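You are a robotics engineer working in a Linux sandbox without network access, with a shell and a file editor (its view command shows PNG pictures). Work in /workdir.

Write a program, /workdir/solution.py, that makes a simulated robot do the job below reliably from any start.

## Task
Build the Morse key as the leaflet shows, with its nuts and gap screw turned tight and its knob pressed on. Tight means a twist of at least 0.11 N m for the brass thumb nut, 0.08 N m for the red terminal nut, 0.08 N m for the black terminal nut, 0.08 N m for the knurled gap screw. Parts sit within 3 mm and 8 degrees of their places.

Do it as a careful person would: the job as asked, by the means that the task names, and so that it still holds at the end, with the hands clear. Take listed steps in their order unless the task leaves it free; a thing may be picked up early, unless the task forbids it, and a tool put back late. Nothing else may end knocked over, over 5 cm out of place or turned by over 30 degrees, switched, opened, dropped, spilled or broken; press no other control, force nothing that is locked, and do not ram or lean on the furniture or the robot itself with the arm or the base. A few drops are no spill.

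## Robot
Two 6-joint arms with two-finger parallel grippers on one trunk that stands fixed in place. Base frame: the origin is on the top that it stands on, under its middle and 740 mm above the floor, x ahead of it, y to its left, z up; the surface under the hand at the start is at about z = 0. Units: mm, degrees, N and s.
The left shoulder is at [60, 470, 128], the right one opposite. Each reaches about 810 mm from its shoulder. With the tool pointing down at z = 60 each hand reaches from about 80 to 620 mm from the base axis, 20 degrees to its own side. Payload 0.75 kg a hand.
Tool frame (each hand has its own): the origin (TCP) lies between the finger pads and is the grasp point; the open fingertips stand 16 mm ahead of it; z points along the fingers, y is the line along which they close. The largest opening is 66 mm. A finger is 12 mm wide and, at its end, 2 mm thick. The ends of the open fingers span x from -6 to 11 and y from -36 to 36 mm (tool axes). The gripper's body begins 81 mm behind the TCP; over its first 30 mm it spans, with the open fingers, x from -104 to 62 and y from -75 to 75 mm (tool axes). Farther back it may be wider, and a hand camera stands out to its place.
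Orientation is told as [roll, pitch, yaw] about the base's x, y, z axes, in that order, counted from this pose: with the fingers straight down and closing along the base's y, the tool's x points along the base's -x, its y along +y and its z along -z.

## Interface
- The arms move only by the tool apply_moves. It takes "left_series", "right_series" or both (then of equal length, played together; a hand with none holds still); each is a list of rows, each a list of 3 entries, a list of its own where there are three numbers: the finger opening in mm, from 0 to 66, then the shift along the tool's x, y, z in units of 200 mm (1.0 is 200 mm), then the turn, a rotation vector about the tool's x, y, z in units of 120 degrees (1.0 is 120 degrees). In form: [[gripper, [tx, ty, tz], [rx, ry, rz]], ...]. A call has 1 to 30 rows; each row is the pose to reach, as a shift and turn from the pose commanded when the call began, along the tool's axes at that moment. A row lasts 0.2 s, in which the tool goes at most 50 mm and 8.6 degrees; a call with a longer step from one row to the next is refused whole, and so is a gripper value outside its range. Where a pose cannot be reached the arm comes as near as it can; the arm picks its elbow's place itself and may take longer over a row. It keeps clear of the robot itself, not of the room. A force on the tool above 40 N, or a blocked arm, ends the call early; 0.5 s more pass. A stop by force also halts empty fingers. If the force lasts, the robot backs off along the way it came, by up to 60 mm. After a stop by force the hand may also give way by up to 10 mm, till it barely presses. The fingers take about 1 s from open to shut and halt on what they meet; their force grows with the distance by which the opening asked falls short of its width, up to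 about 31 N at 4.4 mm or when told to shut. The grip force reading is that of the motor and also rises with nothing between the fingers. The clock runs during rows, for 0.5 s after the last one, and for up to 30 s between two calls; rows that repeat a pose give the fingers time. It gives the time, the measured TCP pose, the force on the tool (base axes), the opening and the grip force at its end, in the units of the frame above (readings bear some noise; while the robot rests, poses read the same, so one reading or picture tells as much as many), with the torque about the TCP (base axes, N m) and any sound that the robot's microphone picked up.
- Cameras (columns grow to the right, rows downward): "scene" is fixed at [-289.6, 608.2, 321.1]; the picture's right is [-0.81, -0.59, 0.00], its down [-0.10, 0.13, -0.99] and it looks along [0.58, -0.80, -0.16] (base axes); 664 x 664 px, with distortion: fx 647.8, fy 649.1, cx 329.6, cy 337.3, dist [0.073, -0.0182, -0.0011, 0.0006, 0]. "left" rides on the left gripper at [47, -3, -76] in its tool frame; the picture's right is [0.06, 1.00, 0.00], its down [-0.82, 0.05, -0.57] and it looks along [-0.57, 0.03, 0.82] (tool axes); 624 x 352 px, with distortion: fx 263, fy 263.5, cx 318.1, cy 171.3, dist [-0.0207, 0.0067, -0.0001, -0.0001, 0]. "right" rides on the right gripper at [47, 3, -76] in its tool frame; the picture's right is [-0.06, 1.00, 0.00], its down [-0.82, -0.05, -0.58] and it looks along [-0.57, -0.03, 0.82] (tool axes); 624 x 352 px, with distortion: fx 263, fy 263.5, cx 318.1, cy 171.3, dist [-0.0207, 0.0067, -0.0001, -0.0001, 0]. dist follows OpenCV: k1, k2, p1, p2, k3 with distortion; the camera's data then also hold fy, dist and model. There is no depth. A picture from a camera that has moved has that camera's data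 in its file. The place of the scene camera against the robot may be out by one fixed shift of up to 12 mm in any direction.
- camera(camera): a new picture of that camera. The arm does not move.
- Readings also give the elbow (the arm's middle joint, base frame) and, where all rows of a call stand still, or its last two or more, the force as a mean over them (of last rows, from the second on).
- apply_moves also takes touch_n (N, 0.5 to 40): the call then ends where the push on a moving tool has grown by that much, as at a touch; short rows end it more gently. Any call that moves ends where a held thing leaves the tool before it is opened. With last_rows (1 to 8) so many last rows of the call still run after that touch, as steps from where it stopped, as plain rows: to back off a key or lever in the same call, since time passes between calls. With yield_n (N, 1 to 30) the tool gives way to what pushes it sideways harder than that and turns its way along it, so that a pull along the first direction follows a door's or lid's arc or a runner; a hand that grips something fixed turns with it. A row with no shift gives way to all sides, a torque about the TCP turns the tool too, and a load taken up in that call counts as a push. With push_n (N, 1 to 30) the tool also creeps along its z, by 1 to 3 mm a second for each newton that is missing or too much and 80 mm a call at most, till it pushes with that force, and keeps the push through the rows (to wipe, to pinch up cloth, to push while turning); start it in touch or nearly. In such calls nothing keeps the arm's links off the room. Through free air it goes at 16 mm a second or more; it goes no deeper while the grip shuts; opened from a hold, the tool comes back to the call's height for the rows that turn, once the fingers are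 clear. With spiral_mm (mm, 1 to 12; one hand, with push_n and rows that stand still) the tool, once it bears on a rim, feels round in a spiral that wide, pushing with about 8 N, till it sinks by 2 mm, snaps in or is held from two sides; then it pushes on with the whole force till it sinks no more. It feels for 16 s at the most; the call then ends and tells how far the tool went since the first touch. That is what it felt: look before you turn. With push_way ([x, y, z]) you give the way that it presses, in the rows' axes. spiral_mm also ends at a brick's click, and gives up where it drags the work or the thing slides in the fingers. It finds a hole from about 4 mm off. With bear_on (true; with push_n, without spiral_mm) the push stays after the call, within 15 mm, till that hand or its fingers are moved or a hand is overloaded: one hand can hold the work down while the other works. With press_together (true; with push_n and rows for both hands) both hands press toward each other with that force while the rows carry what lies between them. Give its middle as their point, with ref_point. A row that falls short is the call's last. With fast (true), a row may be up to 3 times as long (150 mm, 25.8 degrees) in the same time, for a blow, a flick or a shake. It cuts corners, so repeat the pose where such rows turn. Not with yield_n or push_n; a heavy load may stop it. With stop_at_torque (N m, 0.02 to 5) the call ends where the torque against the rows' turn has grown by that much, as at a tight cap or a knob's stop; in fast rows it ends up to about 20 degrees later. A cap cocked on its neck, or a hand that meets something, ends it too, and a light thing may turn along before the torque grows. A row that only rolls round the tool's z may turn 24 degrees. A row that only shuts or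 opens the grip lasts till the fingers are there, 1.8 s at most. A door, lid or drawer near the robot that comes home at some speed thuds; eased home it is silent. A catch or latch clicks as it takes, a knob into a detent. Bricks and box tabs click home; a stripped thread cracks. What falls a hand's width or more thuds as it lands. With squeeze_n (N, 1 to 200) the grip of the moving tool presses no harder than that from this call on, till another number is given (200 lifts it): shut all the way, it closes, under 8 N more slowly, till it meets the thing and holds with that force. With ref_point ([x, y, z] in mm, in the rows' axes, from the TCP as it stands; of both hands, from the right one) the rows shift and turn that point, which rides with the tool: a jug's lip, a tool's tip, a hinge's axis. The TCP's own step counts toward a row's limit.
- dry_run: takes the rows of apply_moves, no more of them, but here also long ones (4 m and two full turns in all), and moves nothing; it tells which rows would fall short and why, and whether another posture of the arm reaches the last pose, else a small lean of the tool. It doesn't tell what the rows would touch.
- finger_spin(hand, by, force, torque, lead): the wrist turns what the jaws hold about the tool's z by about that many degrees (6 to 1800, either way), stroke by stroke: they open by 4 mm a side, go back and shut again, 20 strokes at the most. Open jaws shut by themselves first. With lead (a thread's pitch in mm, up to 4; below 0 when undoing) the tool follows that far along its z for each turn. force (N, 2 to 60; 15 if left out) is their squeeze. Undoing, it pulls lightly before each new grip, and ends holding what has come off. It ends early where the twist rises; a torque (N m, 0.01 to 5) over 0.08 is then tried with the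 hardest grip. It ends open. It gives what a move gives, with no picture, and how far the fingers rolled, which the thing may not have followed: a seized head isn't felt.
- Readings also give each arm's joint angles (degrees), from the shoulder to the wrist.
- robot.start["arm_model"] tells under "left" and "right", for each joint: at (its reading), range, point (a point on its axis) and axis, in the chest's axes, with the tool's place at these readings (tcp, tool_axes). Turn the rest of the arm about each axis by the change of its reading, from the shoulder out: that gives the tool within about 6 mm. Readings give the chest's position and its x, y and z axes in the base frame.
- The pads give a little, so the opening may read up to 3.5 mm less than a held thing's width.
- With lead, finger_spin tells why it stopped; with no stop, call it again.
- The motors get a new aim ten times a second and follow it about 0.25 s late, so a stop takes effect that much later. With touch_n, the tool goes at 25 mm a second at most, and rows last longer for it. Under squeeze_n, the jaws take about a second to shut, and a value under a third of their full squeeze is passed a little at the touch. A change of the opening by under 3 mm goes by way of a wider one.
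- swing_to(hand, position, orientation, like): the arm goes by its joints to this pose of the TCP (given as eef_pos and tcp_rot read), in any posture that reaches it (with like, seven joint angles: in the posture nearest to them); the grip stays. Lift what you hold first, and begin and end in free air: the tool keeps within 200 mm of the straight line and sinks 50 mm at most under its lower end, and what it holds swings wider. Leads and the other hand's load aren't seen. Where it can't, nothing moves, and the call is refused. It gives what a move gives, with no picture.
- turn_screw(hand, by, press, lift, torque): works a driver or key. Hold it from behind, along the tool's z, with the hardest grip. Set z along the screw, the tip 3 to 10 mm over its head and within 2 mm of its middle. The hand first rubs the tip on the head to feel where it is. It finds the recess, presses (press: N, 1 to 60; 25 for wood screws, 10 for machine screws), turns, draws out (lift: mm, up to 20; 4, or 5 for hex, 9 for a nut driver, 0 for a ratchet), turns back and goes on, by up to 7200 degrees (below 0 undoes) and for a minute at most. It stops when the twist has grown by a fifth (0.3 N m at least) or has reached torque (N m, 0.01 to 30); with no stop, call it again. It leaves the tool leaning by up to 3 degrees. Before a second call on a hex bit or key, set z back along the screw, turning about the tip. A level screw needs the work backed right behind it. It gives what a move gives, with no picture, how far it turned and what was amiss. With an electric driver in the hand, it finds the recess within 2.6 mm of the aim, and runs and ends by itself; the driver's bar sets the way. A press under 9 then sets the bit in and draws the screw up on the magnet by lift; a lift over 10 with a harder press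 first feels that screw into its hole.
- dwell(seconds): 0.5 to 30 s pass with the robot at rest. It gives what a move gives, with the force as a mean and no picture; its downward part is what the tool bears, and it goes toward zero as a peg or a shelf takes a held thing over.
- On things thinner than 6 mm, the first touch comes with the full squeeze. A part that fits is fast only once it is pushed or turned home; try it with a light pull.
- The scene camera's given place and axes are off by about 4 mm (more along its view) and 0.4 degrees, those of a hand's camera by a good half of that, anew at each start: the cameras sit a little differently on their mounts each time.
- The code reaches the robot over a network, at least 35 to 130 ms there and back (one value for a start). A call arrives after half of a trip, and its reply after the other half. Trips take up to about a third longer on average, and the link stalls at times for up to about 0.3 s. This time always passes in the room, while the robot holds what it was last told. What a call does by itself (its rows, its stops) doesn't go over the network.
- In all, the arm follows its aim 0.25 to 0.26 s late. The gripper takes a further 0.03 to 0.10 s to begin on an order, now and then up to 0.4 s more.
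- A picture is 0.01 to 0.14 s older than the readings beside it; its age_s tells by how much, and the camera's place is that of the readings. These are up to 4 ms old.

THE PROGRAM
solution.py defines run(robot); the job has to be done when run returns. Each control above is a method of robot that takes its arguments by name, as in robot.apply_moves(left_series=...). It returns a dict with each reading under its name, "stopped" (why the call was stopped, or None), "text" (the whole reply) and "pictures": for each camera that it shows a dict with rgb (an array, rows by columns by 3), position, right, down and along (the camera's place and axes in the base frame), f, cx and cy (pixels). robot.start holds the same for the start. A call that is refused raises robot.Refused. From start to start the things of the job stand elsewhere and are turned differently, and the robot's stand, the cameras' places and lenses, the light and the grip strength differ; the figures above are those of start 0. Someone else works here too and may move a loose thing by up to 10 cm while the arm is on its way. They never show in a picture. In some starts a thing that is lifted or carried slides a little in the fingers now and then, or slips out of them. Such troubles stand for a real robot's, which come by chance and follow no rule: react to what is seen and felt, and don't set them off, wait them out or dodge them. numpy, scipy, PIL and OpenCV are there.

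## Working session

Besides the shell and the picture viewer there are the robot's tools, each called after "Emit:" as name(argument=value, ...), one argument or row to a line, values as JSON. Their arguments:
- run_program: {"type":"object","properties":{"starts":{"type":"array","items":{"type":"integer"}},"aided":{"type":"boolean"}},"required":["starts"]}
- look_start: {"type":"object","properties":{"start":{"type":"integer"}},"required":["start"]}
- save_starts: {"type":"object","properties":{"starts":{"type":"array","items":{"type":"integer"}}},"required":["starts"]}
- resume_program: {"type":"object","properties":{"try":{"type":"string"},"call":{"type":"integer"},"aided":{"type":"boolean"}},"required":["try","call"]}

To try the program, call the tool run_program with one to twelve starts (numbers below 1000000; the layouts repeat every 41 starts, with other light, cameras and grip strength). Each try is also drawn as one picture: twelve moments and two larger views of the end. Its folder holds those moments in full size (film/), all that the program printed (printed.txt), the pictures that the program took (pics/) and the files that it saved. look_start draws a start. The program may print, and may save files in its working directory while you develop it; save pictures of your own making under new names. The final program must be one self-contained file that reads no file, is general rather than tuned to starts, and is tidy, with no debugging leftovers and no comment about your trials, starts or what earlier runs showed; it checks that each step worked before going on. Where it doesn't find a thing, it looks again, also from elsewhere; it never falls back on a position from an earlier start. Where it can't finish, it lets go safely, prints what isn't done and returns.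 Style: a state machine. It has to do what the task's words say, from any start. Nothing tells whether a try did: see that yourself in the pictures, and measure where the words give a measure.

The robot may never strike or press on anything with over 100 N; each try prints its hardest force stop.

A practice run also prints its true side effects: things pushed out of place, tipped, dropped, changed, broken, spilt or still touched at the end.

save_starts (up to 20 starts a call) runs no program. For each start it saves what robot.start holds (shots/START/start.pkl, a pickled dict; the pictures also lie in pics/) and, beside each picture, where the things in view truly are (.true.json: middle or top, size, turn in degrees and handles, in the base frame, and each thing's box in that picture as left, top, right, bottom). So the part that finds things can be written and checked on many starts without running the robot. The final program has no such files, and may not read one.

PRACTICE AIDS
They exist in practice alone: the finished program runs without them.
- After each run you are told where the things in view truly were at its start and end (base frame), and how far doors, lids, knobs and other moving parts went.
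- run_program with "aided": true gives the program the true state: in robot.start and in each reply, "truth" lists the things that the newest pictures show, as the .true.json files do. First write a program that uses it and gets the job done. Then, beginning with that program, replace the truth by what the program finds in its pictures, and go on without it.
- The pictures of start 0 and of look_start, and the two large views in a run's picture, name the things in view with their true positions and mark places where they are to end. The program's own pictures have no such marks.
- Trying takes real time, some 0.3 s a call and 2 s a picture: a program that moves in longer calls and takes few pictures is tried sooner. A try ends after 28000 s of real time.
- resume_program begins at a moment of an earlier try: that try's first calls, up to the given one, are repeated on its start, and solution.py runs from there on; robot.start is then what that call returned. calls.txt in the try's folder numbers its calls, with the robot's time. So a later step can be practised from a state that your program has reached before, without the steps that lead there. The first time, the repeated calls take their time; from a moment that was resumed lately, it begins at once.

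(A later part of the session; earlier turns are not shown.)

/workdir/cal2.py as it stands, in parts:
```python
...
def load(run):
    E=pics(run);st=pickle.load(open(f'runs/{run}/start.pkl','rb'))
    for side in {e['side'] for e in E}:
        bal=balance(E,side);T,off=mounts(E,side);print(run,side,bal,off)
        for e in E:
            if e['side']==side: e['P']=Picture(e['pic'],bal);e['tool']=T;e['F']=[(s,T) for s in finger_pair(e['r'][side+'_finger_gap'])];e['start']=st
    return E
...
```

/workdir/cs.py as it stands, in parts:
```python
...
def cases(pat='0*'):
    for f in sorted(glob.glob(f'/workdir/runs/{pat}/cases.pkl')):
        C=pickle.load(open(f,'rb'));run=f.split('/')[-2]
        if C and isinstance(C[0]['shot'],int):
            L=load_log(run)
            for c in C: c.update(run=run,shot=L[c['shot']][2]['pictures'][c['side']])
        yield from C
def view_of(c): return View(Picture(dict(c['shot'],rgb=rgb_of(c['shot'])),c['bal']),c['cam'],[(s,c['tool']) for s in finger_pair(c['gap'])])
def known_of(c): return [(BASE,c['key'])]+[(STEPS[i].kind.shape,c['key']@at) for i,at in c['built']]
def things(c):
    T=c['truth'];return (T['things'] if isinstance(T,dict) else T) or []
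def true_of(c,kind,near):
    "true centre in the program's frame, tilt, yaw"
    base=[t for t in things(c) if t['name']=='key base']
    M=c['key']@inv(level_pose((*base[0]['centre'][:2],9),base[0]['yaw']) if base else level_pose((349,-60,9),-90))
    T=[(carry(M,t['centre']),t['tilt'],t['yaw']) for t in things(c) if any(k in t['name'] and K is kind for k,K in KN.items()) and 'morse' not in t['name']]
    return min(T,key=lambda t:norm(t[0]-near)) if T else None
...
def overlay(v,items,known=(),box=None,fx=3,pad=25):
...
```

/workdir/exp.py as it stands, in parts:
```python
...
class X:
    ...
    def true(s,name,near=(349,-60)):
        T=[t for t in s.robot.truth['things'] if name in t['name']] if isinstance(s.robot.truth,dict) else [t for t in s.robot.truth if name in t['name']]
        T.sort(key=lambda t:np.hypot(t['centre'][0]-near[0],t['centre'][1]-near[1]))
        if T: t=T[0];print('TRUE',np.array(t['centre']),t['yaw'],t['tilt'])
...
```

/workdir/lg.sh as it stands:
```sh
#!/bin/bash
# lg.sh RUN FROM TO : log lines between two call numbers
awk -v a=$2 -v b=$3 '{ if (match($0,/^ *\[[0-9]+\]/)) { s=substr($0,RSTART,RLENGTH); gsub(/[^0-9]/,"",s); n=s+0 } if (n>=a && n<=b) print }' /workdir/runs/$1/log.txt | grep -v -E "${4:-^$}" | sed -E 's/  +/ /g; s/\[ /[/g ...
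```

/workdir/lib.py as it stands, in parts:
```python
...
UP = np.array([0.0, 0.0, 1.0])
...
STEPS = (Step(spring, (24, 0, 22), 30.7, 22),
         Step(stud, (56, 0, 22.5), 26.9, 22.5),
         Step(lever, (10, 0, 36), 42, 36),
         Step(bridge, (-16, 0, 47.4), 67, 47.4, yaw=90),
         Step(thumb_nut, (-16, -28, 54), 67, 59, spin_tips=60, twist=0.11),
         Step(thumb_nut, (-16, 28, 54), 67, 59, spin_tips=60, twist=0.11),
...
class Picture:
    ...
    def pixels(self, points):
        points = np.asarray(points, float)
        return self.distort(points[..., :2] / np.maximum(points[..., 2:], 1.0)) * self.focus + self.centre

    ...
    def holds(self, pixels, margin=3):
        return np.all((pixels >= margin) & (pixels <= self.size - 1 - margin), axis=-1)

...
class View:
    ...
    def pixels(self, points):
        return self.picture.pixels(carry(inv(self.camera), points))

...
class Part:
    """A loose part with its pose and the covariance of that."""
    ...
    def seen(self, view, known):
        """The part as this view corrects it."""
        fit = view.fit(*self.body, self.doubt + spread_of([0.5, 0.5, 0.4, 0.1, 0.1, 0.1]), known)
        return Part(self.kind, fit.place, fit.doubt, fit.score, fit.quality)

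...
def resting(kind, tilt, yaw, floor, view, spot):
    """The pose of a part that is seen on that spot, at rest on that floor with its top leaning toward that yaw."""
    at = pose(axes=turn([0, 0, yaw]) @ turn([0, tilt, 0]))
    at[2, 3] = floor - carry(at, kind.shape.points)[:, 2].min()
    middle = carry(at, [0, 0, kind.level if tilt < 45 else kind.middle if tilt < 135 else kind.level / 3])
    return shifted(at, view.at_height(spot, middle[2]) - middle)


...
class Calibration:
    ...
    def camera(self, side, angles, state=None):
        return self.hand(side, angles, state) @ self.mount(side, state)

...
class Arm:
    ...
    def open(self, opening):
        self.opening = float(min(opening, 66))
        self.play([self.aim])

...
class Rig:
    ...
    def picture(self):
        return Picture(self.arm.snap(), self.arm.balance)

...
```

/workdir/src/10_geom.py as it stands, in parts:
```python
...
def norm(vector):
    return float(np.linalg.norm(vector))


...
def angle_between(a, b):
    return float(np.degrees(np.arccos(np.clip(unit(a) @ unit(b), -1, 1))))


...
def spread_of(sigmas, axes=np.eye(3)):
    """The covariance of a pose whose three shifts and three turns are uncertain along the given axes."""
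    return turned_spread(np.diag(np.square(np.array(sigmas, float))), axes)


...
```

View /workdir/pics/a.png

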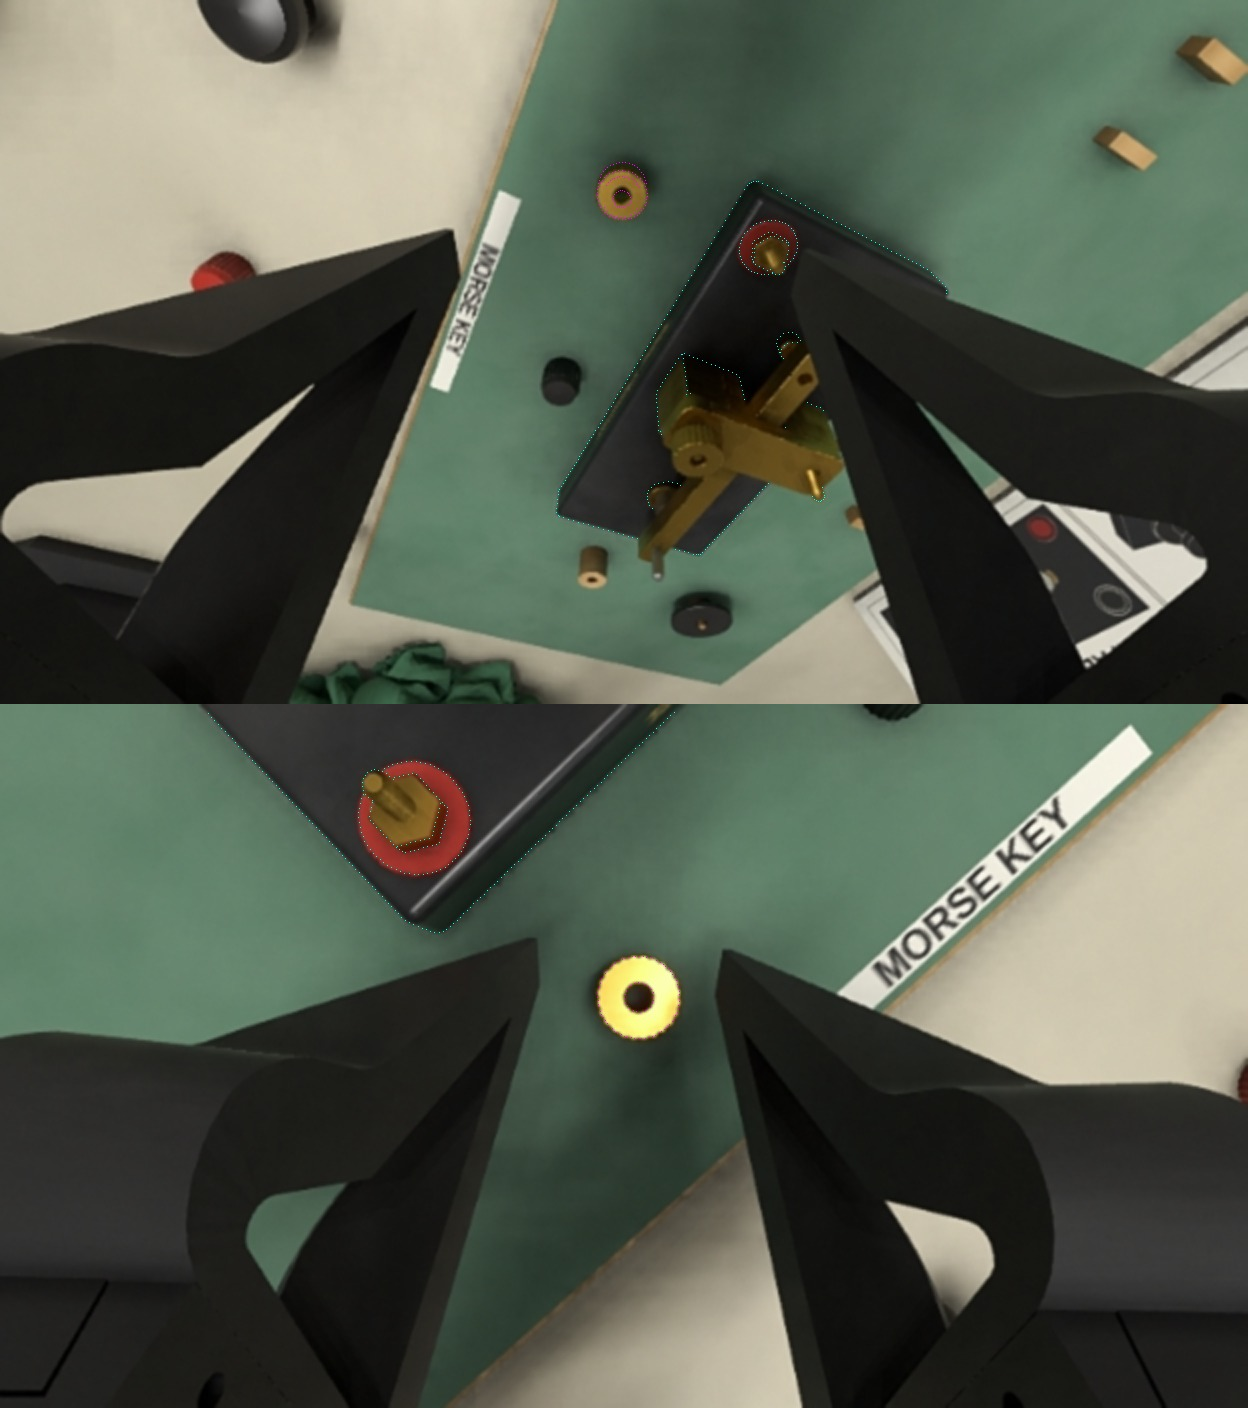

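```bash
cd /workdir; cat cs.py devrun.py sv.py t26.py | cut -c1-220; cat src/35_fit.py; du -sh runs; ls runs/047_start*/ -d | head -3; ls runs/047_start*0 | head -30 | tr '\n' ' '
```

```text
"helpers for stored cases"
import pickle,glob,numpy as np
import lib
from lib import *
from devrun import rgb_of,load_log
np.set_printoptions(precision=1,suppress=True,linewidth=200)
KN=dict(stud=stud,spring=spring,thumb=thumb_nut,gap=gap_screw,knob=knob,red=red_nut,black=black_nut,disc=disc,lever=lever,bridge=bridge)
def cases(pat='0*'):
    for f in sorted(glob.glob(f'/workdir/runs/{pat}/cases.pkl')):
        C=pickle.load(open(f,'rb'));run=f.split('/')[-2]
        if C and isinstance(C[0]['shot'],int):
            L=load_log(run)
            for c in C: c.update(run=run,shot=L[c['shot']][2]['pictures'][c['side']])
        yield from C
def view_of(c): return View(Picture(dict(c['shot'],rgb=rgb_of(c['shot'])),c['bal']),c['cam'],[(s,c['tool']) for s in finger_pair(c['gap'])])
def known_of(c): return [(BASE,c['key'])]+[(STEPS[i].kind.shape,c['key']@at) for i,at in c['built']]
def things(c):
    T=c['truth'];return (T['things'] if isinstance(T,dict) else T) or []
def true_of(c,kind,near):
    "true centre in the program's frame, tilt, yaw"
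    base=[t for t in things(c) if t['name']=='key base']
    M=c['key']@inv(level_pose((*base[0]['centre'][:2],9),base[0]['yaw']) if base else level_pose((349,-60,9),-90))
    T=[(carry(M,t['centre']),t['tilt'],t['yaw']) for t in things(c) if any(k in t['name'] and K is kind for k,K in KN.items()) and 'morse' not in t['name']]
    return min(T,key=lambda t:norm(t[0]-near)) if T else None
def centre(kind,at): return carry(at,[0,0,np.ptp(kind.shape.points[:,2])/2])
def overlay(v,items,known=(),box=None,fx=3,pad=25):
    "items: (shape, pose, colour)"
    im=cv2.resize(np.uint8(v.picture.rgb.clip(0,255)),None,fx=fx,fy=fx,interpolation=cv2.INTER_CUBIC);P=[]
    for shape,at,col in items:
        o=Outline(v.picture,shape,inv(v.camera)@at,v.own+v.framed(known),2.0);P.append(o.pixels)
        for x,y in (o.pixels+.5)*fx-.5: cv2.circle(im,(int(round(x)),int(round(y))),0,col,-1)
    P=np.vstack(P) if P else None
    if box is None: box=[*(P.min(0)-pad).clip(0),*(P.max(0)+pad)] if len(P) else [0,0,624,352]
    b=(np.array(box)*fx).astype(int);return im[b[1]:b[3],b[0]:b[2]]
def case(start,n): return [c for c in cases(f'*_start{start}') if c['n']==n][-1]
"dev helpers: recording robot, checkpoints"
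import pickle,os,sys,time,numpy as np
np.set_printoptions(precision=2,suppress=True,linewidth=170)
class Rec:
    def __init__(s,robot,n=0): s.r=robot;s.start=robot.start;s.Refused=robot.Refused;s.log=[('start',{},robot.start)];s.n=n;s.truth=robot.start.get('truth')
    def __getattr__(s,name):
        if name.startswith('__'): raise AttributeError(name)
        f=getattr(s.r,name)
        def call(**k):
            s.n+=1
            r=f(**k);s.log.append((name,k,dict(r,pictures={c:{a:b for a,b in p.items() if a!='rgb'} for c,p in r['pictures'].items()}) if r.get('pictures') else r))
            if r.get('truth'): s.truth=r['truth']
            return r
        return call
    def save(s): pickle.dump(s.log,open('log.pkl','wb'))
class P(pickle.Pickler):
    def persistent_id(s,o): return 'robot' if isinstance(o,Rec) else None
class U(pickle.Unpickler):
    def persistent_load(s,i): return s.robot
def checkpoint(obj,rec,tag=''):
    P(open(f'ck_{rec.n}.pkl','wb')).dump(obj);print(f'[ck {rec.n} {tag} t={rec.log[-1][2].get("time")}]')
def restore(path,rec):
    u=U(open(path,'rb'));u.robot=rec;return u.load()

def load_log(run,upto=10**9):
    import cv2,glob
    L=pickle.load(open(f'/workdir/runs/{run}/log.pkl','rb'))
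    files=sorted(glob.glob(f'/workdir/runs/{run}/pics/*.png'),key=lambda f:int(f.split('/')[-1].split('_')[0]));files=[f for f in files if not f.split('/')[-1].startswith('000')]
    k=0
    for n,(nm,_,r) in enumerate(L):
        for c,p in (r.get('pictures') or {}).items():
            if n==0: p.setdefault('file',f'/workdir/runs/{run}/pics/000_{c}.png')
            elif k<len(files): p['file']=files[k];k+=1
    return L
def rgb_of(p):
    import cv2
    return p['rgb'] if 'rgb' in p else cv2.imread(p['file'])[...,::-1].copy()
class Replay:
    "gives the logged replies in order"
    class Refused(Exception): pass
    class End(BaseException): pass
    def __init__(s,L,n=0): s.L=L;s.n=n;s.start=L[0][2];s.truth=None
    def __getattr__(s,name):
        if name.startswith('__'): raise AttributeError(name)
        def call(**k):
            s.n+=1
            if s.n>=len(s.L) or s.L[s.n][0]!=name: raise s.End()
            r=s.L[s.n][2];s.truth=r.get('truth') or s.truth
            return dict(r,pictures={c:dict(p,rgb=rgb_of(p)) for c,p in r['pictures'].items()}) if r.get('pictures') else r
        return call
"surveys of stored runs"
import re,glob,dv,viz
from lib import *
from devrun import load_log,rgb_of
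import cs
def ck(run,n):
    fs=sorted(glob.glob(f'/workdir/runs/{run}/ck_*.pkl'),key=lambda f:int(f.split('_')[-1][:-4]))
    f=next((f for f in fs if int(f.split('_')[-1][:-4])>=n),fs[-1]);u=dv.U(open(f,'rb'));u.robot=None;return u.load()[0]
def surveys(run):
    st=[(int(m[1]),m[2]) for m in (re.match(r'\[(\d+)\] t=\d+ .*: (\w+)$',l) for l in open(f'/workdir/runs/{run}/log.txt')) if m]
    L=load_log(run)
    for (a,s),(z,_) in zip(st,st[1:]):
        if s!='SURVEY': continue
        b=ck(run,z);arms={x.side:x for x in b.rig.arms};views=[];T={}
        for n in range(a+1,z+1):
            r=L[n][2]
            if L[n][0]!='camera': continue
            (side,p),=r['pictures'].items();arm=arms[side];prev=L[n-1][2]
            views.append(b.rig.view(arm,Picture(dict(p,rgb=rgb_of(p)),arm.balance),arm.chain.solve(read_tool(prev,side)),prev[side+'_finger_gap']))
            for t in cs.things(r|{'truth':r.get('truth')}): T[t['name']]=t
        yield a,b,views,T
"rank of the true steel parts in the first survey, for variants of the evidence"
from sv import *
import sys,pickle
old=Grid.evidence
def paper(pic):
    if not hasattr(pic,'_p'):
        t=tone(pic.rgb);white=np.uint8((t[...,0]>6.1)&(pic.shows[...,STEEL]>0.5))
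        _,lab,st,_=cv2.connectedComponentsWithStats(white)
        big=st[:,2:4].max(axis=1)>70;big[0]=False;pic._p=cv2.dilate(np.uint8(big[lab]),np.ones((3,3)))>0
    return pic._p
def v1(view,kind,known):
    e=old(view,kind,known);p=paper(view.picture);return np.dstack([e[...,0]*~p,np.maximum(e[...,1],0.5*p)])
def v2(view,kind,known):
    e=old(view,kind,known);p=paper(view.picture);return np.dstack([e[...,0]*~p,e[...,1]])
def v3(view,kind,known):
    e=v2(view,kind,known);e[...,0]*=1-0.6*view.picture.shows[...,TABLE];return e
V=dict(new=old)
runs=[r.split('/')[-1] for p in sys.argv[1:] for r in sorted(glob.glob(f'runs/{p}*'))]
for run in runs:
    try: S=list(surveys(run))
    except Exception as e: print(run,'skip',str(e)[:50]);continue
    for a,b,views,T in S:
        if not T: continue
        for kind,nm in((stud,'stud'),(gap_screw,'gap')):
            if not any(s.kind is kind for s in b.todo): continue
            t=[v for k,v in T.items() if nm in k]
            if not t: continue
            c=np.array(t[0]['centre']);oth=np.array([v['centre'][:2] for k,v in T.items() if nm not in k and any(q in k for q in cs.KN) and 'morse' not in k]);out=[]
            for n,f in V.items():
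                Grid.evidence=staticmethod(f);F=[(s,at[:2,3]) for s,at in b.rig.chart.find(views,kind,b.rig.known()) if b.rig.chart.may_hold(at[:3,3])]
                tr=max([s for s,p in F if norm(p-c[:2])<22],default=0);gh=[s for s,p in F if norm(p-c[:2])>=22 and np.linalg.norm(oth-p,axis=1).min()>22]
                out.append(f'{n} {tr:.2f}/{max(gh,default=0):.2f} r{sum(g>tr for g in gh)}')
            print(run[:3],run[9:],a,nm,c[:2].astype(int),'t',t[0]['tilt'],' | '.join(out),flush=True)


class Fit:
    """The pose of a shape in a picture, found by drawing its outline to the edges, starting from an uncertain guess."""

    FLOOR = spread_of([0.08, 0.08, 0.25, 0.08, 0.08, 0.05])

    def __init__(self, picture, shape, guess, spread, others=(), used=None):
        self.picture, self.shape, self.others, self.used = picture, shape, others, used
        self.at, self.spread, self.quality, self.length, self.score = guess, spread, 0.0, 0.0, -99.0
        self.information, self.pull = np.zeros((6, 6)), np.zeros(6)
        outline = Outline(picture, shape, guess, others, 4.0)
        if len(outline) < 6:
            return
        slope = self.slopes(outline)
        doubt = 2.5 * np.sqrt(np.percentile(np.sum(slope @ spread * slope, axis=1), 80))
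        if doubt > 7:
            self.slide(outline, int(min(doubt, 48)))
        for reach in (12, 8, 5, 3, 3) if doubt > 16 else (7, 5, 3, 3) if doubt > 4 else (4, 3, 3):
            self.refine(guess, spread, reach)

    def slopes(self, outline):
        """How far each point of the outline moves along its normal as the pose changes."""
        points = carry(self.at, outline.points)
        normal = outline.normal * self.picture.focus
        shift = np.column_stack([normal / points[:, 2:], -np.sum(normal * points[:, :2], axis=1) / points[:, 2] ** 2])
        return np.hstack([shift, np.radians(np.cross(points - self.at[:3, 3], shift))])

    def slide(self, outline, reach):
        """Shift the outline across the picture to where its inside has the right colours and its outside has not."""
        keep = ~outline.faint
        if not keep.any():
            return
        steps = np.arange(-reach, reach + 1, 1 + reach // 20)
        shifts = np.stack(np.meshgrid(steps, steps), axis=-1).reshape(-1, 2)
        weight = outline.weight[keep] * np.where(outline.inner[keep] == BLACK, 1, 2)
        score = -0.02 * weight.sum() * np.sum(np.square(shifts / reach), axis=1)
        for side in (-2, 2):
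            spots = np.round(outline.pixels[keep] + side * outline.normal[keep]).astype(int) + shifts[:, None]
            spots = np.clip(spots, 0, self.picture.size - 1)
            score -= side * (self.picture.shows[spots[..., 1], spots[..., 0], outline.inner[keep]] @ weight)
        middle = outline.pixels.mean(axis=0)
        rays = unit(self.picture.rays([middle, middle + shifts[score.argmax()]]))
        moved = pose(axes=swing(*rays)) @ self.at
        slope = self.slopes(outline)
        gain = np.linalg.solve(slope.T @ slope / len(slope) + np.linalg.inv(self.spread), slope.T @ slope / len(slope))
        self.at = nudged(self.at, gain @ offset(self.at, moved))

    def refine(self, guess, spread, reach):
        outline = Outline(self.picture, self.shape, self.at, self.others, 2.5)
        if len(outline) < 6:
            self.quality = 0.0
            return
        distance, worth = outline.search(self.picture, reach)
        share = outline.weight * (1.0 if self.used is None else self.used(outline.points))
        edges = outline.pixels + outline.normal * distance[:, None]
        prior = np.linalg.inv(spread)
        for _ in range(5):
            miss = np.sum((self.picture.pixels(carry(self.at, outline.points)) - edges) * outline.normal, axis=1)
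            weight = worth * share / (1 + (3 * miss / reach) ** 2) ** 2
            slope = self.slopes(outline)
            information = slope.T @ (slope * weight[:, None])
            step = -np.linalg.solve(information + prior, slope.T @ (weight * miss) + prior @ offset(guess, self.at))
            self.at = nudged(self.at, step)
        damping = np.linalg.inv(np.eye(6) + information @ turned_spread(self.FLOOR, swing(UP, unit(self.at[:3, 3]))))
        self.information = damping @ information
        self.pull = damping @ (-slope.T @ (weight * miss) - information @ step)
        self.spread = np.linalg.inv(self.information + prior)
        self.length = 2.5 * share.sum()
        self.quality = weight.sum() / max(share.sum(), 1e-6)
        self.score = np.where(outline.faint, 2 * (weight - 0.06 * share), weight - 0.3 * share).sum()


class View:
    """A picture with the true pose of its camera and the pieces of the robot in it. Poses are in the robot's frame."""

    def __init__(self, picture, camera, fingers):
        self.picture, self.camera = picture, camera
        self.own = fingers + self.framed([(TRUNK, np.eye(4))])

    def framed(self, bodies):
        return [(shape, inv(self.camera) @ at) for shape, at in bodies]

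    def fit(self, shape, guess, spread, others=()):
        back = inv(self.camera)
        fit = Fit(self.picture, shape, back @ guess, turned_spread(spread, back), self.own + self.framed(others))
        fit.place, fit.doubt = self.camera @ fit.at, turned_spread(fit.spread, self.camera)
        return fit

    def pixels(self, points):
        return self.picture.pixels(carry(inv(self.camera), points))

    def at_height(self, point, height):
        """Where the line of sight to a point has this height."""
        ray = point - self.camera[:3, 3]
        return point + ray * (height - point[2]) / ray[2]

    def sample(self, table, points):
        """The values that a table of the picture's size has where these points are seen; 0 outside."""
        return cv2.remap(np.float32(table), np.float32(self.pixels(points).clip(-9, 9999)), None, cv2.INTER_LINEAR)

    def shade(self, points):
        """The log brightness at a table of points."""
        return np.log(self.picture.sample(self.pixels(points).clip(-9, 9999)).sum(axis=2) + 30)

    def cover(self, bodies, grow=0, without=None):
        return self.picture.silhouette(self.framed(bodies), grow, without)

    @cached_property
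    def clear(self):
        """The pixels that the robot leaves free."""
        clear = ~self.picture.silhouette(self.own, 5)
        clear[int(0.85 * len(clear)):] = False
        return clear
18G	runs
runs/047_start307/
runs/047_start310/
runs/047_start317/
runs/047_start310: calls.txt cases.pkl ck_122.pkl ck_152.pkl ck_189.pkl ck_190.pkl ck_316.pkl ck_44.pkl ck_482.pkl ck_622.pkl ck_658.pkl ck_690.pkl ck_86.pkl film.png log.pkl log.txt printed.txt solution.py sum.txt v0033.jpg v0035.jpg v0037.jpg v0040.jpg v0042.jpg v0044.jpg v0046.jpg v0049.jpg v0051.jpg v0061.jpg 
```

```bash
cd /workdir; cat src/30_sight.py src/20_shapes.py
```

```text
# ------------------------------------------------------------------ seeing

class Picture:
    """One picture of a hand camera. Points are in the camera's frame: right, down, along."""

    def __init__(self, shot, balance=(1.0, 1.0, 1.0)):
        self.rgb = cv2.GaussianBlur(shot["rgb"].astype(np.float32), (0, 0), 0.6) * np.float32(balance)
        self.focus = np.array([shot["f"], shot.get("fy", shot["f"])])
        self.centre = np.array([shot["cx"], shot["cy"]])
        self.dist = np.array(shot.get("dist", np.zeros(5)), float)
        self.size = np.array(self.rgb.shape[1::-1])

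    @cached_property
    def shows(self):
        """For each pixel and stuff, from 0 to 1: the chance that it shows that stuff."""
        like = np.exp(likeness(self.rgb))
        like[..., BLACK] += like[..., FINGER]
        like[..., FINGER] = like[..., BLACK]
        return np.float16(like / (like[..., :FINGER].sum(axis=2, keepdims=True) + 0.3))

    @cached_property
    def contrast(self):
        """For each pixel: how much brighter, redder and yellower it is than the colours around it."""
        around = cv2.medianBlur(np.uint8(self.rgb.clip(0, 255)), 41).astype(np.float32)
        return np.float16(tone(self.rgb) - tone(around))

    @cached_property
    def odd(self):
        """For each pixel, from 0 to 1: how much a dull colour differs from the colours around it."""
        differs = np.linalg.norm(np.float32(self.contrast[..., 1:]), axis=2)
        return np.clip(differs / 0.018 - 0.3, 0, 1) * (1 - self.shows[..., [BRASS, RED, WOOD, GREEN]].sum(axis=2))

    @cached_property
    def glare(self):
        """For each pixel, from 0 to 1: how much it outshines the colours around it, as polished metal can."""
        return np.clip(self.contrast[..., 0] / 0.1 - 0.6, 0, 1) * (self.rgb.min(axis=2) > 150)

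    @cached_property
    def paper(self):
        """The pixels of white areas that are larger than any steel part."""
        white = np.uint8((tone(self.rgb)[..., 0] > 6.1) & (self.shows[..., STEEL] > 0.5))
        _, labels, boxes, _ = cv2.connectedComponentsWithStats(white)
        return cv2.dilate(white * (boxes[:, 2:4].max(axis=1) > 70)[labels], np.ones((3, 3))) > 0

    @cached_property
    def bluish(self):
        """For each pixel, from 0 to 1: how surely it lies on a bluish thing, or within a ring of it."""
        bluer = np.clip(-self.contrast[..., 2] / 0.03 - 0.4, 0, 1) * np.clip(0.8 - tone(self.rgb)[..., 2] / 0.025, 0, 1)
        return cv2.morphologyEx(bluer, cv2.MORPH_CLOSE, cv2.getStructuringElement(cv2.MORPH_ELLIPSE, (11, 11)))

    def distort(self, flat):
        k1, k2, p1, p2, k3 = self.dist
        x, y = flat[..., 0], flat[..., 1]
        rr = np.minimum(x * x + y * y, 4.0)
        gain = 1 + rr * (k1 + rr * (k2 + rr * k3))
        return np.stack([x * gain + 2 * p1 * x * y + p2 * (rr + 2 * x * x),
                         y * gain + 2 * p2 * x * y + p1 * (rr + 2 * y * y)], axis=-1)

    def pixels(self, points):
        points = np.asarray(points, float)
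        return self.distort(points[..., :2] / np.maximum(points[..., 2:], 1.0)) * self.focus + self.centre

    def rays(self, pixels):
        goal = (np.asarray(pixels, float) - self.centre) / self.focus
        flat = goal.copy()
        for _ in range(3):
            flat += goal - self.distort(flat)
        return np.concatenate([flat, np.ones_like(flat[..., :1])], axis=-1)

    def holds(self, pixels, margin=3):
        return np.all((pixels >= margin) & (pixels <= self.size - 1 - margin), axis=-1)

    def silhouette(self, bodies, grow=0, without=None):
        """The pixels that these (shape, pose) pairs cover."""
        mask = np.zeros(self.rgb.shape[:2], np.uint8)
        for shape, at in bodies:
            for solid in shape.solids:
                points = carry(at, solid.points)
                if solid is not without and points[:, 2].max() > 20:
                    corners = cv2.convexHull(np.int32(16 * self.pixels(points).clip(-4000, 4000)))
                    cv2.fillConvexPoly(mask, corners, 1, shift=4)
        return cv2.dilate(mask, np.ones((2 * grow + 1, 2 * grow + 1))) > 0

    def sample(self, pixels):
        """Colours at a table of pixel positions."""
        return cv2.remap(self.rgb, pixels.astype(np.float32), None, cv2.INTER_LINEAR, borderMode=cv2.BORDER_REPLICATE)


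def tone(rgb):
    """Log brightness, red over green and yellow over blue."""
    total = rgb.sum(axis=-1) + 20.0
    red, green, blue = rgb[..., 0], rgb[..., 1], rgb[..., 2]
    return np.stack([np.log(total), (red - green) / total, ((red + green) / 2 - blue) / total], axis=-1)


def likeness(rgb):
    """For each colour, the log likelihood that it shows each stuff (last axis)."""
    tones = tone(rgb)
    result = np.full(rgb.shape[:-1] + (MIRROR + 1,), 0.02, np.float32)
    for stuff, share, middle, spread in PALETTE:
        distance = np.square((tones - np.float32(middle)) / np.float32(spread)).sum(axis=-1)
        result[..., stuff] += share / np.prod(spread) / 15.7 * (1 + distance / 8) ** -5.5
    return np.log(result)


def cast(rays, bodies):
    """For rays from the camera: the depth and number of the first piece that each meets among (shape, pose) pairs."""
    normals = np.vstack([s.planes[:, :3] @ at[:3, :3].T for s, at in bodies])
    offsets = np.concatenate([s.planes[:, 3] - s.planes[:, :3] @ at[:3, :3].T @ at[:3, 3] for s, at in bodies])
    counts = np.concatenate([s.counts for s, _ in bodies])
    firsts = np.cumsum(counts) - counts
    slope = rays.astype(np.float32) @ normals.T.astype(np.float32)
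    slope[slope == 0] = 1e-9
    depth = -offsets.astype(np.float32) / slope
    enter = np.maximum.reduceat(np.where(slope < 0, depth, 0), firsts, axis=1)
    leave = np.minimum.reduceat(np.where(slope > 0, depth, 1e9), firsts, axis=1)
    enter[enter >= leave] = 1e9
    piece = enter.argmin(axis=1)
    return enter[np.arange(len(rays)), piece], piece


class Outline:
    """Points along the visible edges of a shape, with their outward normals and the stuffs on both sides."""

    def __init__(self, picture, shape, at, others, step=3.0):
        corners = carry(at, shape.points)
        spots = picture.pixels(corners)
        first, last = shape.ends.T
        facing = np.einsum("esk,ek->es", shape.sides, inv(at)[:3, 3] - shape.points[first]) > 0
        rim = facing[:, 0] != facing[:, 1]
        ahead = np.maximum(corners[first, 2], corners[last, 2]) > 30
        edges = np.flatnonzero((rim | (facing[:, 0] & shape.sharp)) & ahead)
        span = np.minimum(np.linalg.norm(spots[first[edges]] - spots[last[edges]], axis=1), 900)
        counts = np.ceil(span / step).astype(int) * (span > 0.3)
        edge = np.repeat(edges, counts)
        share = (np.arange(len(edge)) - np.repeat(np.cumsum(counts) - counts, counts) + 0.5) / np.repeat(counts, counts)
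        weight = np.repeat(span / np.maximum(counts, 1), counts) / step
        way = corners[last[edge]] - corners[first[edge]]
        seen = corners[first[edge]] + share[:, None] * way
        pixels = picture.pixels(seen)
        keep = picture.holds(pixels) & (seen[:, 2] > 30)
        edge, weight, way, seen, pixels = (values[keep] for values in (edge, weight, way, seen, pixels))
        normal = unit(picture.pixels(seen + 0.1 * unit(way)) - pixels)[:, ::-1] * [1, -1]
        inward = picture.pixels(seen + 0.1 * unit(carry(at, shape.middles)[shape.owner[edge]] - seen)) - pixels
        normal *= -np.sign(np.sum(normal * inward, axis=1, keepdims=True))
        bodies = [(shape, at)] + list(others)
        stuffs = np.concatenate([s.stuff for s, _ in bodies])
        depth, piece = cast(picture.rays(np.vstack([pixels - 0.7 * normal, pixels + 2.0 * normal])), bodies)
        stuff = np.where(depth < 1e8, stuffs[piece], -1).reshape(2, -1)
        depth, piece = depth.reshape(2, -1), piece.reshape(2, -1)
        slack = 1.5 + 0.025 * seen[:, 2]
        keep = (piece[0] == shape.owner[edge]) & (depth[1] > seen[:, 2] - slack)
        keep &= ~rim[edge] | (stuff[0] != stuff[1]) | (depth[1] > seen[:, 2] + 2 * slack)
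        self.points = carry(inv(at), seen[keep])
        self.pixels, self.normal, self.weight = pixels[keep], normal[keep], weight[keep]
        self.inner, self.outer = stuff[0, keep], np.where(stuff[1] == MIRROR, -1, stuff[1])[keep]
        self.faint = (self.inner == self.outer) | np.isin(self.inner, (HOLE, MIRROR))
        self.faint |= (self.inner == BLACK) & (self.outer == FINGER)

    def __len__(self):
        return len(self.points)

    def search(self, picture, reach):
        """Move along each normal to the edge that fits best; gives its distance (pixels) and how good it is."""
        steps = np.arange(-reach - 3, reach + 4)
        strip = picture.sample(self.pixels[:, None] + steps[None, :, None] * self.normal[:, None])
        rows = np.arange(len(self))
        change = np.linalg.norm(strip[:, 2:] - strip[:, :-2], axis=2)
        level = np.sqrt(np.linalg.norm(strip[:, 2:] + strip[:, :-2], axis=2) + 30)
        middle, before, after = change[:, 2:-2], change[:, 1:-3], change[:, 3:-1]
        strength = (change / level)[:, 2:-2]
        like = likeness(strip)
        inner = like[rows, :, self.inner]
        rivals = np.where(np.arange(MIRROR + 1) == self.inner[:, None, None], -9, like)[:, :, :FINGER].max(axis=2)
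        outer = np.where((self.outer >= 0)[:, None], like[rows, :, self.outer], rivals)
        vote = np.tanh((inner - outer) / 3)
        inside, outside = (vote[:, :-6] + vote[:, 1:-5]) / 2, (vote[:, 5:-1] + vote[:, 6:]) / 2
        match = np.clip((inside - outside) / 1.5, 0.0, 1.0)
        own = np.tanh(np.clip(inner - like.max(axis=2) + 4, 0, 4) / 2)
        own[self.inner == MIRROR] = 0.8
        match = np.where(self.faint[:, None], 0.5 * own[:, 5:-1], match)
        worth = strength ** 2 / (strength ** 2 + 0.5) * match * ((middle >= before) & (middle > after))
        best = np.argmax(worth * np.exp(-0.5 * (steps[3:-3] / (0.7 * reach)) ** 2), axis=1)
        low, top, high = before[rows, best], middle[rows, best], after[rows, best]
        fine = np.clip((high - low) / (2 * np.maximum(2 * top - low - high, 1e-3)), -0.5, 0.5)
        return steps[3:-3][best] + fine, worth[rows, best]


# ------------------------------------------------------------------ shapes

GREEN, TABLE, BLACK, BRASS, RED, STEEL, BLUE, WOOD, FINGER, HOLE, MIRROR = range(11)


class Solid:
    """A convex piece: its face planes, and its edges with the two faces that meet at each."""

    def __init__(self, points, stuff, creases=True):
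        self.points = np.asarray(points, float)
        self.stuff = stuff
        hull = ConvexHull(self.points)
        normals = hull.equations[:, :3]
        ends, sides = [], []
        for face, neighbours in enumerate(hull.neighbors):
            for corner, other in enumerate(neighbours):
                if other > face and normals[face] @ normals[other] < 0.9999:
                    ends.append(np.delete(hull.simplices[face], corner))
                    sides.append((normals[face], normals[other]))
        self.ends, self.sides = np.array(ends), np.array(sides)
        self.sharp = creases & (np.sum(self.sides[:, 0] * self.sides[:, 1], axis=1) < 0.3)
        self.planes = hull.equations[np.unique(hull.equations.round(4), axis=0, return_index=True)[1]]


class Shape:
    """Convex pieces that move as one."""

    def __init__(self, *solids):
        self.solids = solids
        firsts = np.cumsum([0] + [len(s.points) for s in solids])
        self.points = np.vstack([s.points for s in solids])
        self.ends = np.vstack([s.ends + first for s, first in zip(solids, firsts)])
        self.sides = np.vstack([s.sides for s in solids])
        self.sharp = np.concatenate([s.sharp for s in solids])
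        self.owner = np.concatenate([np.full(len(s.ends), i) for i, s in enumerate(solids)])
        self.planes = np.vstack([s.planes for s in solids])
        self.counts = np.array([len(s.planes) for s in solids])
        self.stuff = np.array([s.stuff for s in solids])
        self.middles = np.array([s.points.mean(axis=0) for s in solids])


def block(xs, ys, zs, stuff, corner=0.0, bevel=0.0, creases=True):
    """A box; its upright corners may be rounded and its level edges too."""
    angles = np.radians([0, 30, 60, 90] if corner else [0])
    levels = [(zs[0], 0), (zs[1], 0)]
    if bevel:
        arc = [(bevel * (1 - np.sin(a)), bevel * (1 - np.cos(a))) for a in np.radians([0, 45, 90])]
        levels = [(zs[0] + rise, inset) for rise, inset in arc] + [(zs[1] - rise, inset) for rise, inset in arc]
    points = [(x - sx * (corner - (corner - inset) * np.cos(a)), y - sy * (corner - (corner - inset) * np.sin(a)), z)
              for sx, x in zip((-1, 1), xs) for sy, y in zip((-1, 1), ys) for a in angles for z, inset in levels]
    return Solid(points, stuff, creases)


def turned(profile, stuff, at=(0, 0), sides=24, axes=np.eye(3), creases=True):
    """A convex body of revolution from (radius, height) pairs."""
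    angles = np.arange(sides) * 2 * np.pi / sides
    points = np.array([(r * np.cos(a), r * np.sin(a), z) for r, z in profile for a in angles])
    return Solid(points @ axes.T + [at[0], at[1], at[2] if len(at) > 2 else 0], stuff, creases)


def rod(radius, low, high, stuff, at=(0, 0), **more):
    return turned([(radius, low), (radius, high)], stuff, at, **more)


def post(radius, low, high, stuff, at):
    """A pin with a chamfered end."""
    return turned([(radius, low), (radius, high - 1.2), (radius - 1.2, high)], stuff, at, 12, creases=False)


def mark(radius, height, stuff=HOLE, at=(0, 0)):
    """A round patch in a level face, such as the mouth of a hole."""
    return rod(radius, height - 0.03, height + 0.03, stuff, at, sides=24, creases=False)
```

```bash
cd /workdir; python3 - <<'E'
import re,glob,collections,numpy as np
C=collections.Counter();rows=[]
for f in sorted(glob.glob('runs/0[3-4]*/log.txt')):
    for l in open(f):
        m=re.match(r'\s+\[(\d+)\] identify (.*?) s(-?\d+) c \[(.*?)\] tilt (\d+) head \S+ true \[(.*?)\] z0 \S+ tilt (\d+)',l)
        if not m: continue
        c=np.array(m[4].split(),float);t=np.array(m[6].split(','),float)
        if np.linalg.norm(c[:2]-t[:2])>10 or int(m[3])<3: continue
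        q=lambda a:0 if a<45 else 90 if a<135 else 180
        k=(m[2],q(int(m[7])),q(int(m[5])));C[k]+=1
        if k[1]!=k[2]: rows.append((f.split('/')[1],m[1],k,m[3]))
for k in sorted(C): print(k,C[k])
for r in rows[-60:]: print(*r)
E
python3 - <<'E'
import json,glob,collections
C=collections.Counter()
for d in sorted(glob.glob('/workdir/shots/*')):
    f=glob.glob(d+'/**/*scene*.true.json',recursive=True)
    if not f: continue
    T=json.load(open(f[0]));T=T['things'] if isinstance(T,dict) else T
    for t in T:
        if t.get('tilt'): C[(t['name'],t['tilt'])]+=1
print(sorted(C.items()))
E
```

```text
('black terminal nut', 0, 0) 40
('black terminal nut', 90, 90) 5
('brass thumb nut', 0, 0) 105
('brass thumb nut', 0, 180) 14
('brass thumb nut', 90, 0) 3
('brass thumb nut', 90, 90) 28
('brass thumb nut', 180, 180) 1
('bridge', 0, 0) 61
('bridge', 90, 0) 5
('bridge', 180, 0) 1
('coil spring', 0, 0) 63
('contact stud', 0, 0) 95
('contact stud', 0, 180) 1
('contact stud', 90, 0) 9
('contact stud', 90, 90) 19
('contact stud', 180, 0) 3
('contact stud', 180, 180) 14
('finger disc', 0, 0) 46
('gap screw', 0, 0) 45
('gap screw', 90, 90) 5
('gap screw', 180, 0) 3
('gap screw', 180, 180) 2
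('knob', 0, 0) 43
('knob', 90, 90) 2
('knob', 180, 180) 1
('lever', 0, 0) 56
('lever', 90, 90) 2
('lever', 180, 0) 2
('red terminal nut', 0, 0) 46
('red terminal nut', 90, 90) 5
030_start108 524 ('gap screw', 180, 0) 5
030_start108 529 ('gap screw', 180, 0) 7
030_start108 536 ('gap screw', 180, 0) 8
030_start83 80 ('contact stud', 180, 0) 6
030_start95 203 ('contact stud', 90, 0) 5
031_start136 243 ('contact stud', 180, 0) 4
031_start136 243 ('contact stud', 180, 0) 4
031_start149 230 ('bridge', 90, 0) 16
031_start149 248 ('bridge', 90, 0) 17
031_start149 253 ('bridge', 90, 0) 23
031_start149 358 ('bridge', 90, 0) 12
031_start149 478 ('bridge', 90, 0) 14
032_start141 273 ('bridge', 180, 0) 67
038_start246 352 ('brass thumb nut', 0, 180) 9
038_start247 727 ('lever', 180, 0) 78
038_start247 754 ('lever', 180, 0) 87
038_start249 380 ('brass thumb nut', 0, 180) 12
038_start249 428 ('brass thumb nut', 0, 180) 9
038_start259 145 ('contact stud', 90, 0) 6
038_start260 373 ('brass thumb nut', 90, 0) 4
038_start260 373 ('brass thumb nut', 90, 0) 3
038_start264 204 ('brass thumb nut', 0, 180) 13
042_start303 315 ('brass thumb nut', 0, 180) 14
042_start304 80 ('contact stud', 0, 180) 15
042_start304 334 ('brass thumb nut', 0, 180) 11
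042_start304 374 ('brass thumb nut', 0, 180) 9
042_start307 366 ('brass thumb nut', 0, 180) 13
047_start307 383 ('brass thumb nut', 0, 180) 16
047_start319 316 ('brass thumb nut', 0, 180) 10
049_start341 56 ('contact stud', 90, 0) 6
049_start341 131 ('contact stud', 90, 0) 8
049_start342 534 ('brass thumb nut', 0, 180) 13
049_start342 586 ('brass thumb nut', 0, 180) 12
049_start342 637 ('brass thumb nut', 0, 180) 12
049_start342 690 ('brass thumb nut', 0, 180) 12
049_start382 53 ('contact stud', 90, 0) 3
049_start382 120 ('contact stud', 90, 0) 6
049_start423 105 ('contact stud', 90, 0) 3
049_start423 196 ('contact stud', 90, 0) 7
049_start423 250 ('contact stud', 90, 0) 9
049_start424 453 ('brass thumb nut', 90, 0) 9
[(('black terminal nut', 89), 1), (('black terminal nut', 90), 2), (('brass thumb nut', 24), 1), (('brass thumb nut', 90), 6), (('contact stud', 90), 1), (('contact stud', 180), 2), (('key knob', 73), 1), (('key knob', 175), 1), (('red terminal nut', 89), 4), (('red terminal nut', 90), 1)]
```

```bash
cd /workdir; grep -H -E "brass thumb nut.*tilt 1[5-8][0-9] yaw" runs/*/log.txt | cut -c1-200 | head; grep -l "thumb" runs/*/log.txt | wc -l; grep -H -A14 -E "identify brass thumb nut s[0-9]+ c .* tilt 180 head" runs/0[34]*/log.txt | grep -E "RECONS|set down" | cut -c1-120 | head -30
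```

```text
runs/031_start125/log.txt:  [447] identify brass thumb nut s14 c [292.1  70.6  15.5] tilt 180 head 97 true [290.0, 74.0, 16.0] z0 9.0 tilt 180 yaw 47.0
65
runs/031_start125/log.txt-  set down at [264.   10.   20.9] tilt 102 lean 47 cost 2.7 [-57.  22. 115. -86.  25. 110.]
runs/038_start246/log.txt-  set down at [166.  -38.   11.9] tilt 102 lean 48 cost 2.6 [  84.   16.  130. -122.   22.  14
runs/038_start249/log.txt-  set down at [172.  -58.   13.7] tilt 112 lean 49 cost 2.7 [  67.   13.  135.  129.   22. -14
runs/038_start249/log.txt-  RECONSIDERED tilt 180 -> 0 head -107 s19
runs/038_start264/log.txt-  set down at [264.   16.   20.9] tilt 102 lean 48 cost 2.5 [-56.  21. 116. -92.  25. 116.]
runs/042_start304/log.txt-  set down at [166.  -38.   11.9] tilt 102 lean 48 cost 2.5 [ 88.  17. 126. -88.  31. 127.]
runs/042_start307/log.txt-  set down at [268.   18.   20.9] tilt 102 lean 48 cost 2.6 [-53.  22. 116. -94.  29. 113.]
runs/047_start307/log.txt-  set down at [268.   12.   20.9] tilt 102 lean 48 cost 2.7 [-53.  22. 114. -92.  28. 110.]
runs/047_start319/log.txt-  set down at [166.  -38.   11.9] tilt 102 lean 48 cost 2.6 [ 90.  18. 125. -92.  29. 129.]
runs/049_start342/log.txt-  set down at [262.   18.   22.7] tilt 112 lean 37 cost 1.5 [-73.  20. 111.  47.  20. -66.]
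runs/049_start342/log.txt-  set down at [262.   18.   22.7] tilt 112 lean 37 cost 1.5 [-73.  20. 111.  48.  20. -67.]
runs/049_start342/log.txt-  set down at [262.   18.   20.9] tilt 102 lean 48 cost 2.7 [-57.  21. 117. -90.  22. 116.]
```

```bash
cd /workdir; ls runs/031_start125 | tr '\n' ' ' | cut -c1-1500; W=170 ./lg.sh 031_start125 440 475; ls runs/049_start342/pics | wc -l; cat > t28.py <<'E'
"thumb nut: upright against overturned in every stored look"
from cs import *
import sys
tiles=[]
for c in cases('049*'):
    if STEPS[c['step']].kind is not thumb_nut or c['held'] or not c['fits'] and c['state'].name!='SEEK': continue
    T=[t for t in things(c) if 'thumb' in t['name'] and t['tilt']<10 and t['centre'][2]<20]
    if not T: continue
    v=view_of(c);known=known_of(c)
    for t in T:
        p=true_of(c,thumb_nut,np.array(t['centre']))[0]
        if norm(p-v.camera[:3,3])>260 or not v.picture.holds(v.pixels(p),20): continue
        fl=t['foot_top_z'][0];out=[]
        for tilt in(0,180):
            q=Part(thumb_nut,resting(thumb_nut,tilt,0,fl,v,p+UP*5),spread_of([2,2,1,1,1,.1])).seen(v,known);out.append(q)
        ray=p-v.camera[:3,3]
        print(c['run'],c['n'],c['state'].name,f'd{norm(ray):.0f} obl {angle_between(ray,-UP):.0f}',*[f's{q.score:.1f} q{q.quality:.2f} dz{q.bottom-fl:.1f}' for q in out])
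        box=[*(v.pixels(p)-32).clip(0),*(v.pixels(p)+32)]
        tiles.append(np.vstack([cv2.resize(overlay(v,it,known,box),(190,190)) for it in([],[(*out[0].body,(255,0,255))],[(*out[1].body,(0,255,255))])]))
tiles=tiles[-16:];tiles+=[0*tiles[0]]*(-len(tiles)%8)
cv2.imwrite('pics/a.png',np.vstack([np.hstack(tiles[i:i+8]) for i in range(0,len(tiles),8)])[...,::-1])
E
export OMP_NUM_THREADS=1 OPENBLAS_NUM_THREADS=1; python3 t28.py 2>&1 | tail -40
```

```text
calls.txt cases.pkl ck_1005.pkl ck_1034.pkl ck_1061.pkl ck_1090.pkl ck_1114.pkl ck_112.pkl ck_113.pkl ck_1139.pkl ck_1165.pkl ck_1191.pkl ck_1217.pkl ck_1243.pkl ck_1268.pkl ck_127.pkl ck_1292.pkl ck_1317.pkl ck_132.pkl ck_134.pkl ck_1345.pkl ck_1374.pkl ck_1399.pkl ck_1424.pkl ck_1449.pkl ck_147.pkl ck_1476.pkl ck_162.pkl ck_163.pkl ck_177.pkl ck_199.pkl ck_200.pkl ck_213.pkl ck_228.pkl ck_233.pkl ck_235.pkl ck_250.pkl ck_272.pkl ck_273.pkl ck_358.pkl ck_359.pkl ck_361.pkl ck_393.pkl ck_408.pkl ck_413.pkl ck_44.pkl ck_445.pkl ck_458.pkl ck_468.pkl ck_482.pkl ck_492.pkl ck_511.pkl ck_532.pkl ck_533.pkl ck_58.pkl ck_622.pkl ck_623.pkl ck_636.pkl ck_641.pkl ck_643.pkl ck_675.pkl ck_688.pkl ck_697.pkl ck_713.pkl ck_722.pkl ck_740.pkl ck_763.pkl ck_764.pkl ck_80.pkl ck_81.pkl ck_852.pkl ck_853.pkl ck_867.pkl ck_888.pkl ck_889.pkl ck_903.pkl ck_927.pkl ck_95.pkl ck_951.pkl ck_978.pkl film.png log.txt printed.txt solution.py sum.txt v0033.jpg v0035.jpg v0037.jpg v0040.jpg v0042.jpg v0044.jpg v0046.jpg v0048.jpg v0050.jpg v0057.jpg v0060.jpg v0065.jpg v0081.jpg v0085.jpg v0087.jpg v0089.jpg v0094.jpg v0098.jpg v0101.jpg v0113.jpg v0115.jpg v0117.jpg v0119.jpg v0126.jpg v0134.jpg v0136.jpg v0138.jpg v0140.jpg v0146.jpg v0149.jpg v0152.jpg v0163.jpg v0166.jpg v0168.jpg v0170.jpg v0176.jpg v0180.jpg v0184.jpg v0200.jpg v0202.jpg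 v0204.jpg v0206.jpg v0215.jpg v0217.jpg v0219.jpg v0227.jpg v0235.jpg v0237.jpg v0240.jpg v0242.jpg v0249.jpg v0252.jpg v0256.jpg v0273.jpg v0275.jpg v0359.jpg
[445] t=621 brass thumb nut: CHART
 sightings {'brass thu': [(0.88, 292, 70), (0.34, 224, -26)], 'gap screw': [(0.94, 396, -254), (0.3, 218, -112)], 'finger di': [(0.88, 446, -246), (0.32, 42, 366)], 'knob
[445] t=621 brass thumb nut: SEEK
 [447] base q0.49 n916 [-0.2 -0.3 -0.1] 
 [447] identify brass thumb nut s14 c [292.1 70.6 15.5] tilt 180 head 97 true [290, 74, 16] z0 9.0 tilt 180 yaw 47.0
[447] t=630 brass thumb nut: GRASP
 plan left yaw 90 lean 30 grip 150 open 35 cost 2.6 joints [-52. 18. 114. -36. 31. -113.] 0.6s
 [449] base q0.41 n552 [1. 0.6 0.3] 
 [449] seen s20 q0.55 c [292.1 70.3 14.3] tilt 180 true [290, 74, 16] z0 9.0 tilt 180 yaw 47.0
 [451] base q0.40 n565 [0.1 0.3 -0.2] 
 [451] seen s21 q0.55 c [292.1 70.3 13.2] tilt 180 true [290, 74, 16] z0 9.0 tilt 180 yaw 47.0
 [455] settle x4 miss [-0.5 -0.2 -1.3] P4 lead 8 tilt 1.1 l115
 [455] settle x0 miss [-0.5 -0.2 -4.3] P4 lead 8 tilt 1.1 l115
 [456] shut gap 18.3
 [457] base q0.33 n310 [0.2 -0. 0.1] 
 [457] seen s9 q0.36 c [288.3 70. 12.9] tilt 179 true [286, 73, 16] z0 9.0 tilt 179 yaw 46.0
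 [457] seen s9 q0.35 c [288.3 69.9 12.5] tilt 179 true [286, 73, 16] z0 9.0 tilt 179 yaw 46.0
[458] t=648 brass thumb nut: SET_DOWN
 set down at [264. 10. 20.9] tilt 102 lean 47 cost 2.7 [-57. 22. 115. -86. 25. 110.]
 [462] settle x2 miss [-1.1 -0.5 -0.7] P-1 lead 6 tilt 0.9 l116
 [465] bear_down x3 miss [-0.8 0.8 -0.1] P5 lead 10 tilt 1.2 l116
 push -2 z 29.4 P-3 lead 4 tilt 1.3
[468] t=664 brass thumb nut: SEEK
 [470] base q0.48 n838 [-0.4 0. 0.1] 
 [470] identify brass thumb nut s11 c [269.1 7.9 18. ] tilt 90 head -92 true [267, 11, 18] z0 5.0 tilt 90 yaw -180.0
[470] t=668 brass thumb nut: GRASP
 plan right yaw 88 lean 30 grip 60 open 35 cost 2.1 joints [61. 25. 100. 28. 29. -44.] 0.3s
 [473] base q0.47 n696 [1.1 0.4 -1.2] 
 [473] seen s18 q0.45 c [269.4 7.9 17.5] tilt 90 true [267, 11, 18] z0 5.0 tilt 90 yaw -180.0
 [475] base q0.33 n458 [0.5 0.4 0.2] 
 [475] seen s23 q0.50 c [269.2 8.5 17.2] tilt 90 true [267, 11, 18] z0 5.0 tilt 90 yaw -180.0
202
Traceback (most recent call last):
  File "/workdir/t28.py", line 6, in <module>
    if STEPS[c['step']].kind is not thumb_nut or c['held'] or not c['fits'] and c['state'].name!='SEEK': continue
                                                                                ^^^^^^^^^^^^^^^
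AttributeError: 'str' object has no attribute 'name'
```

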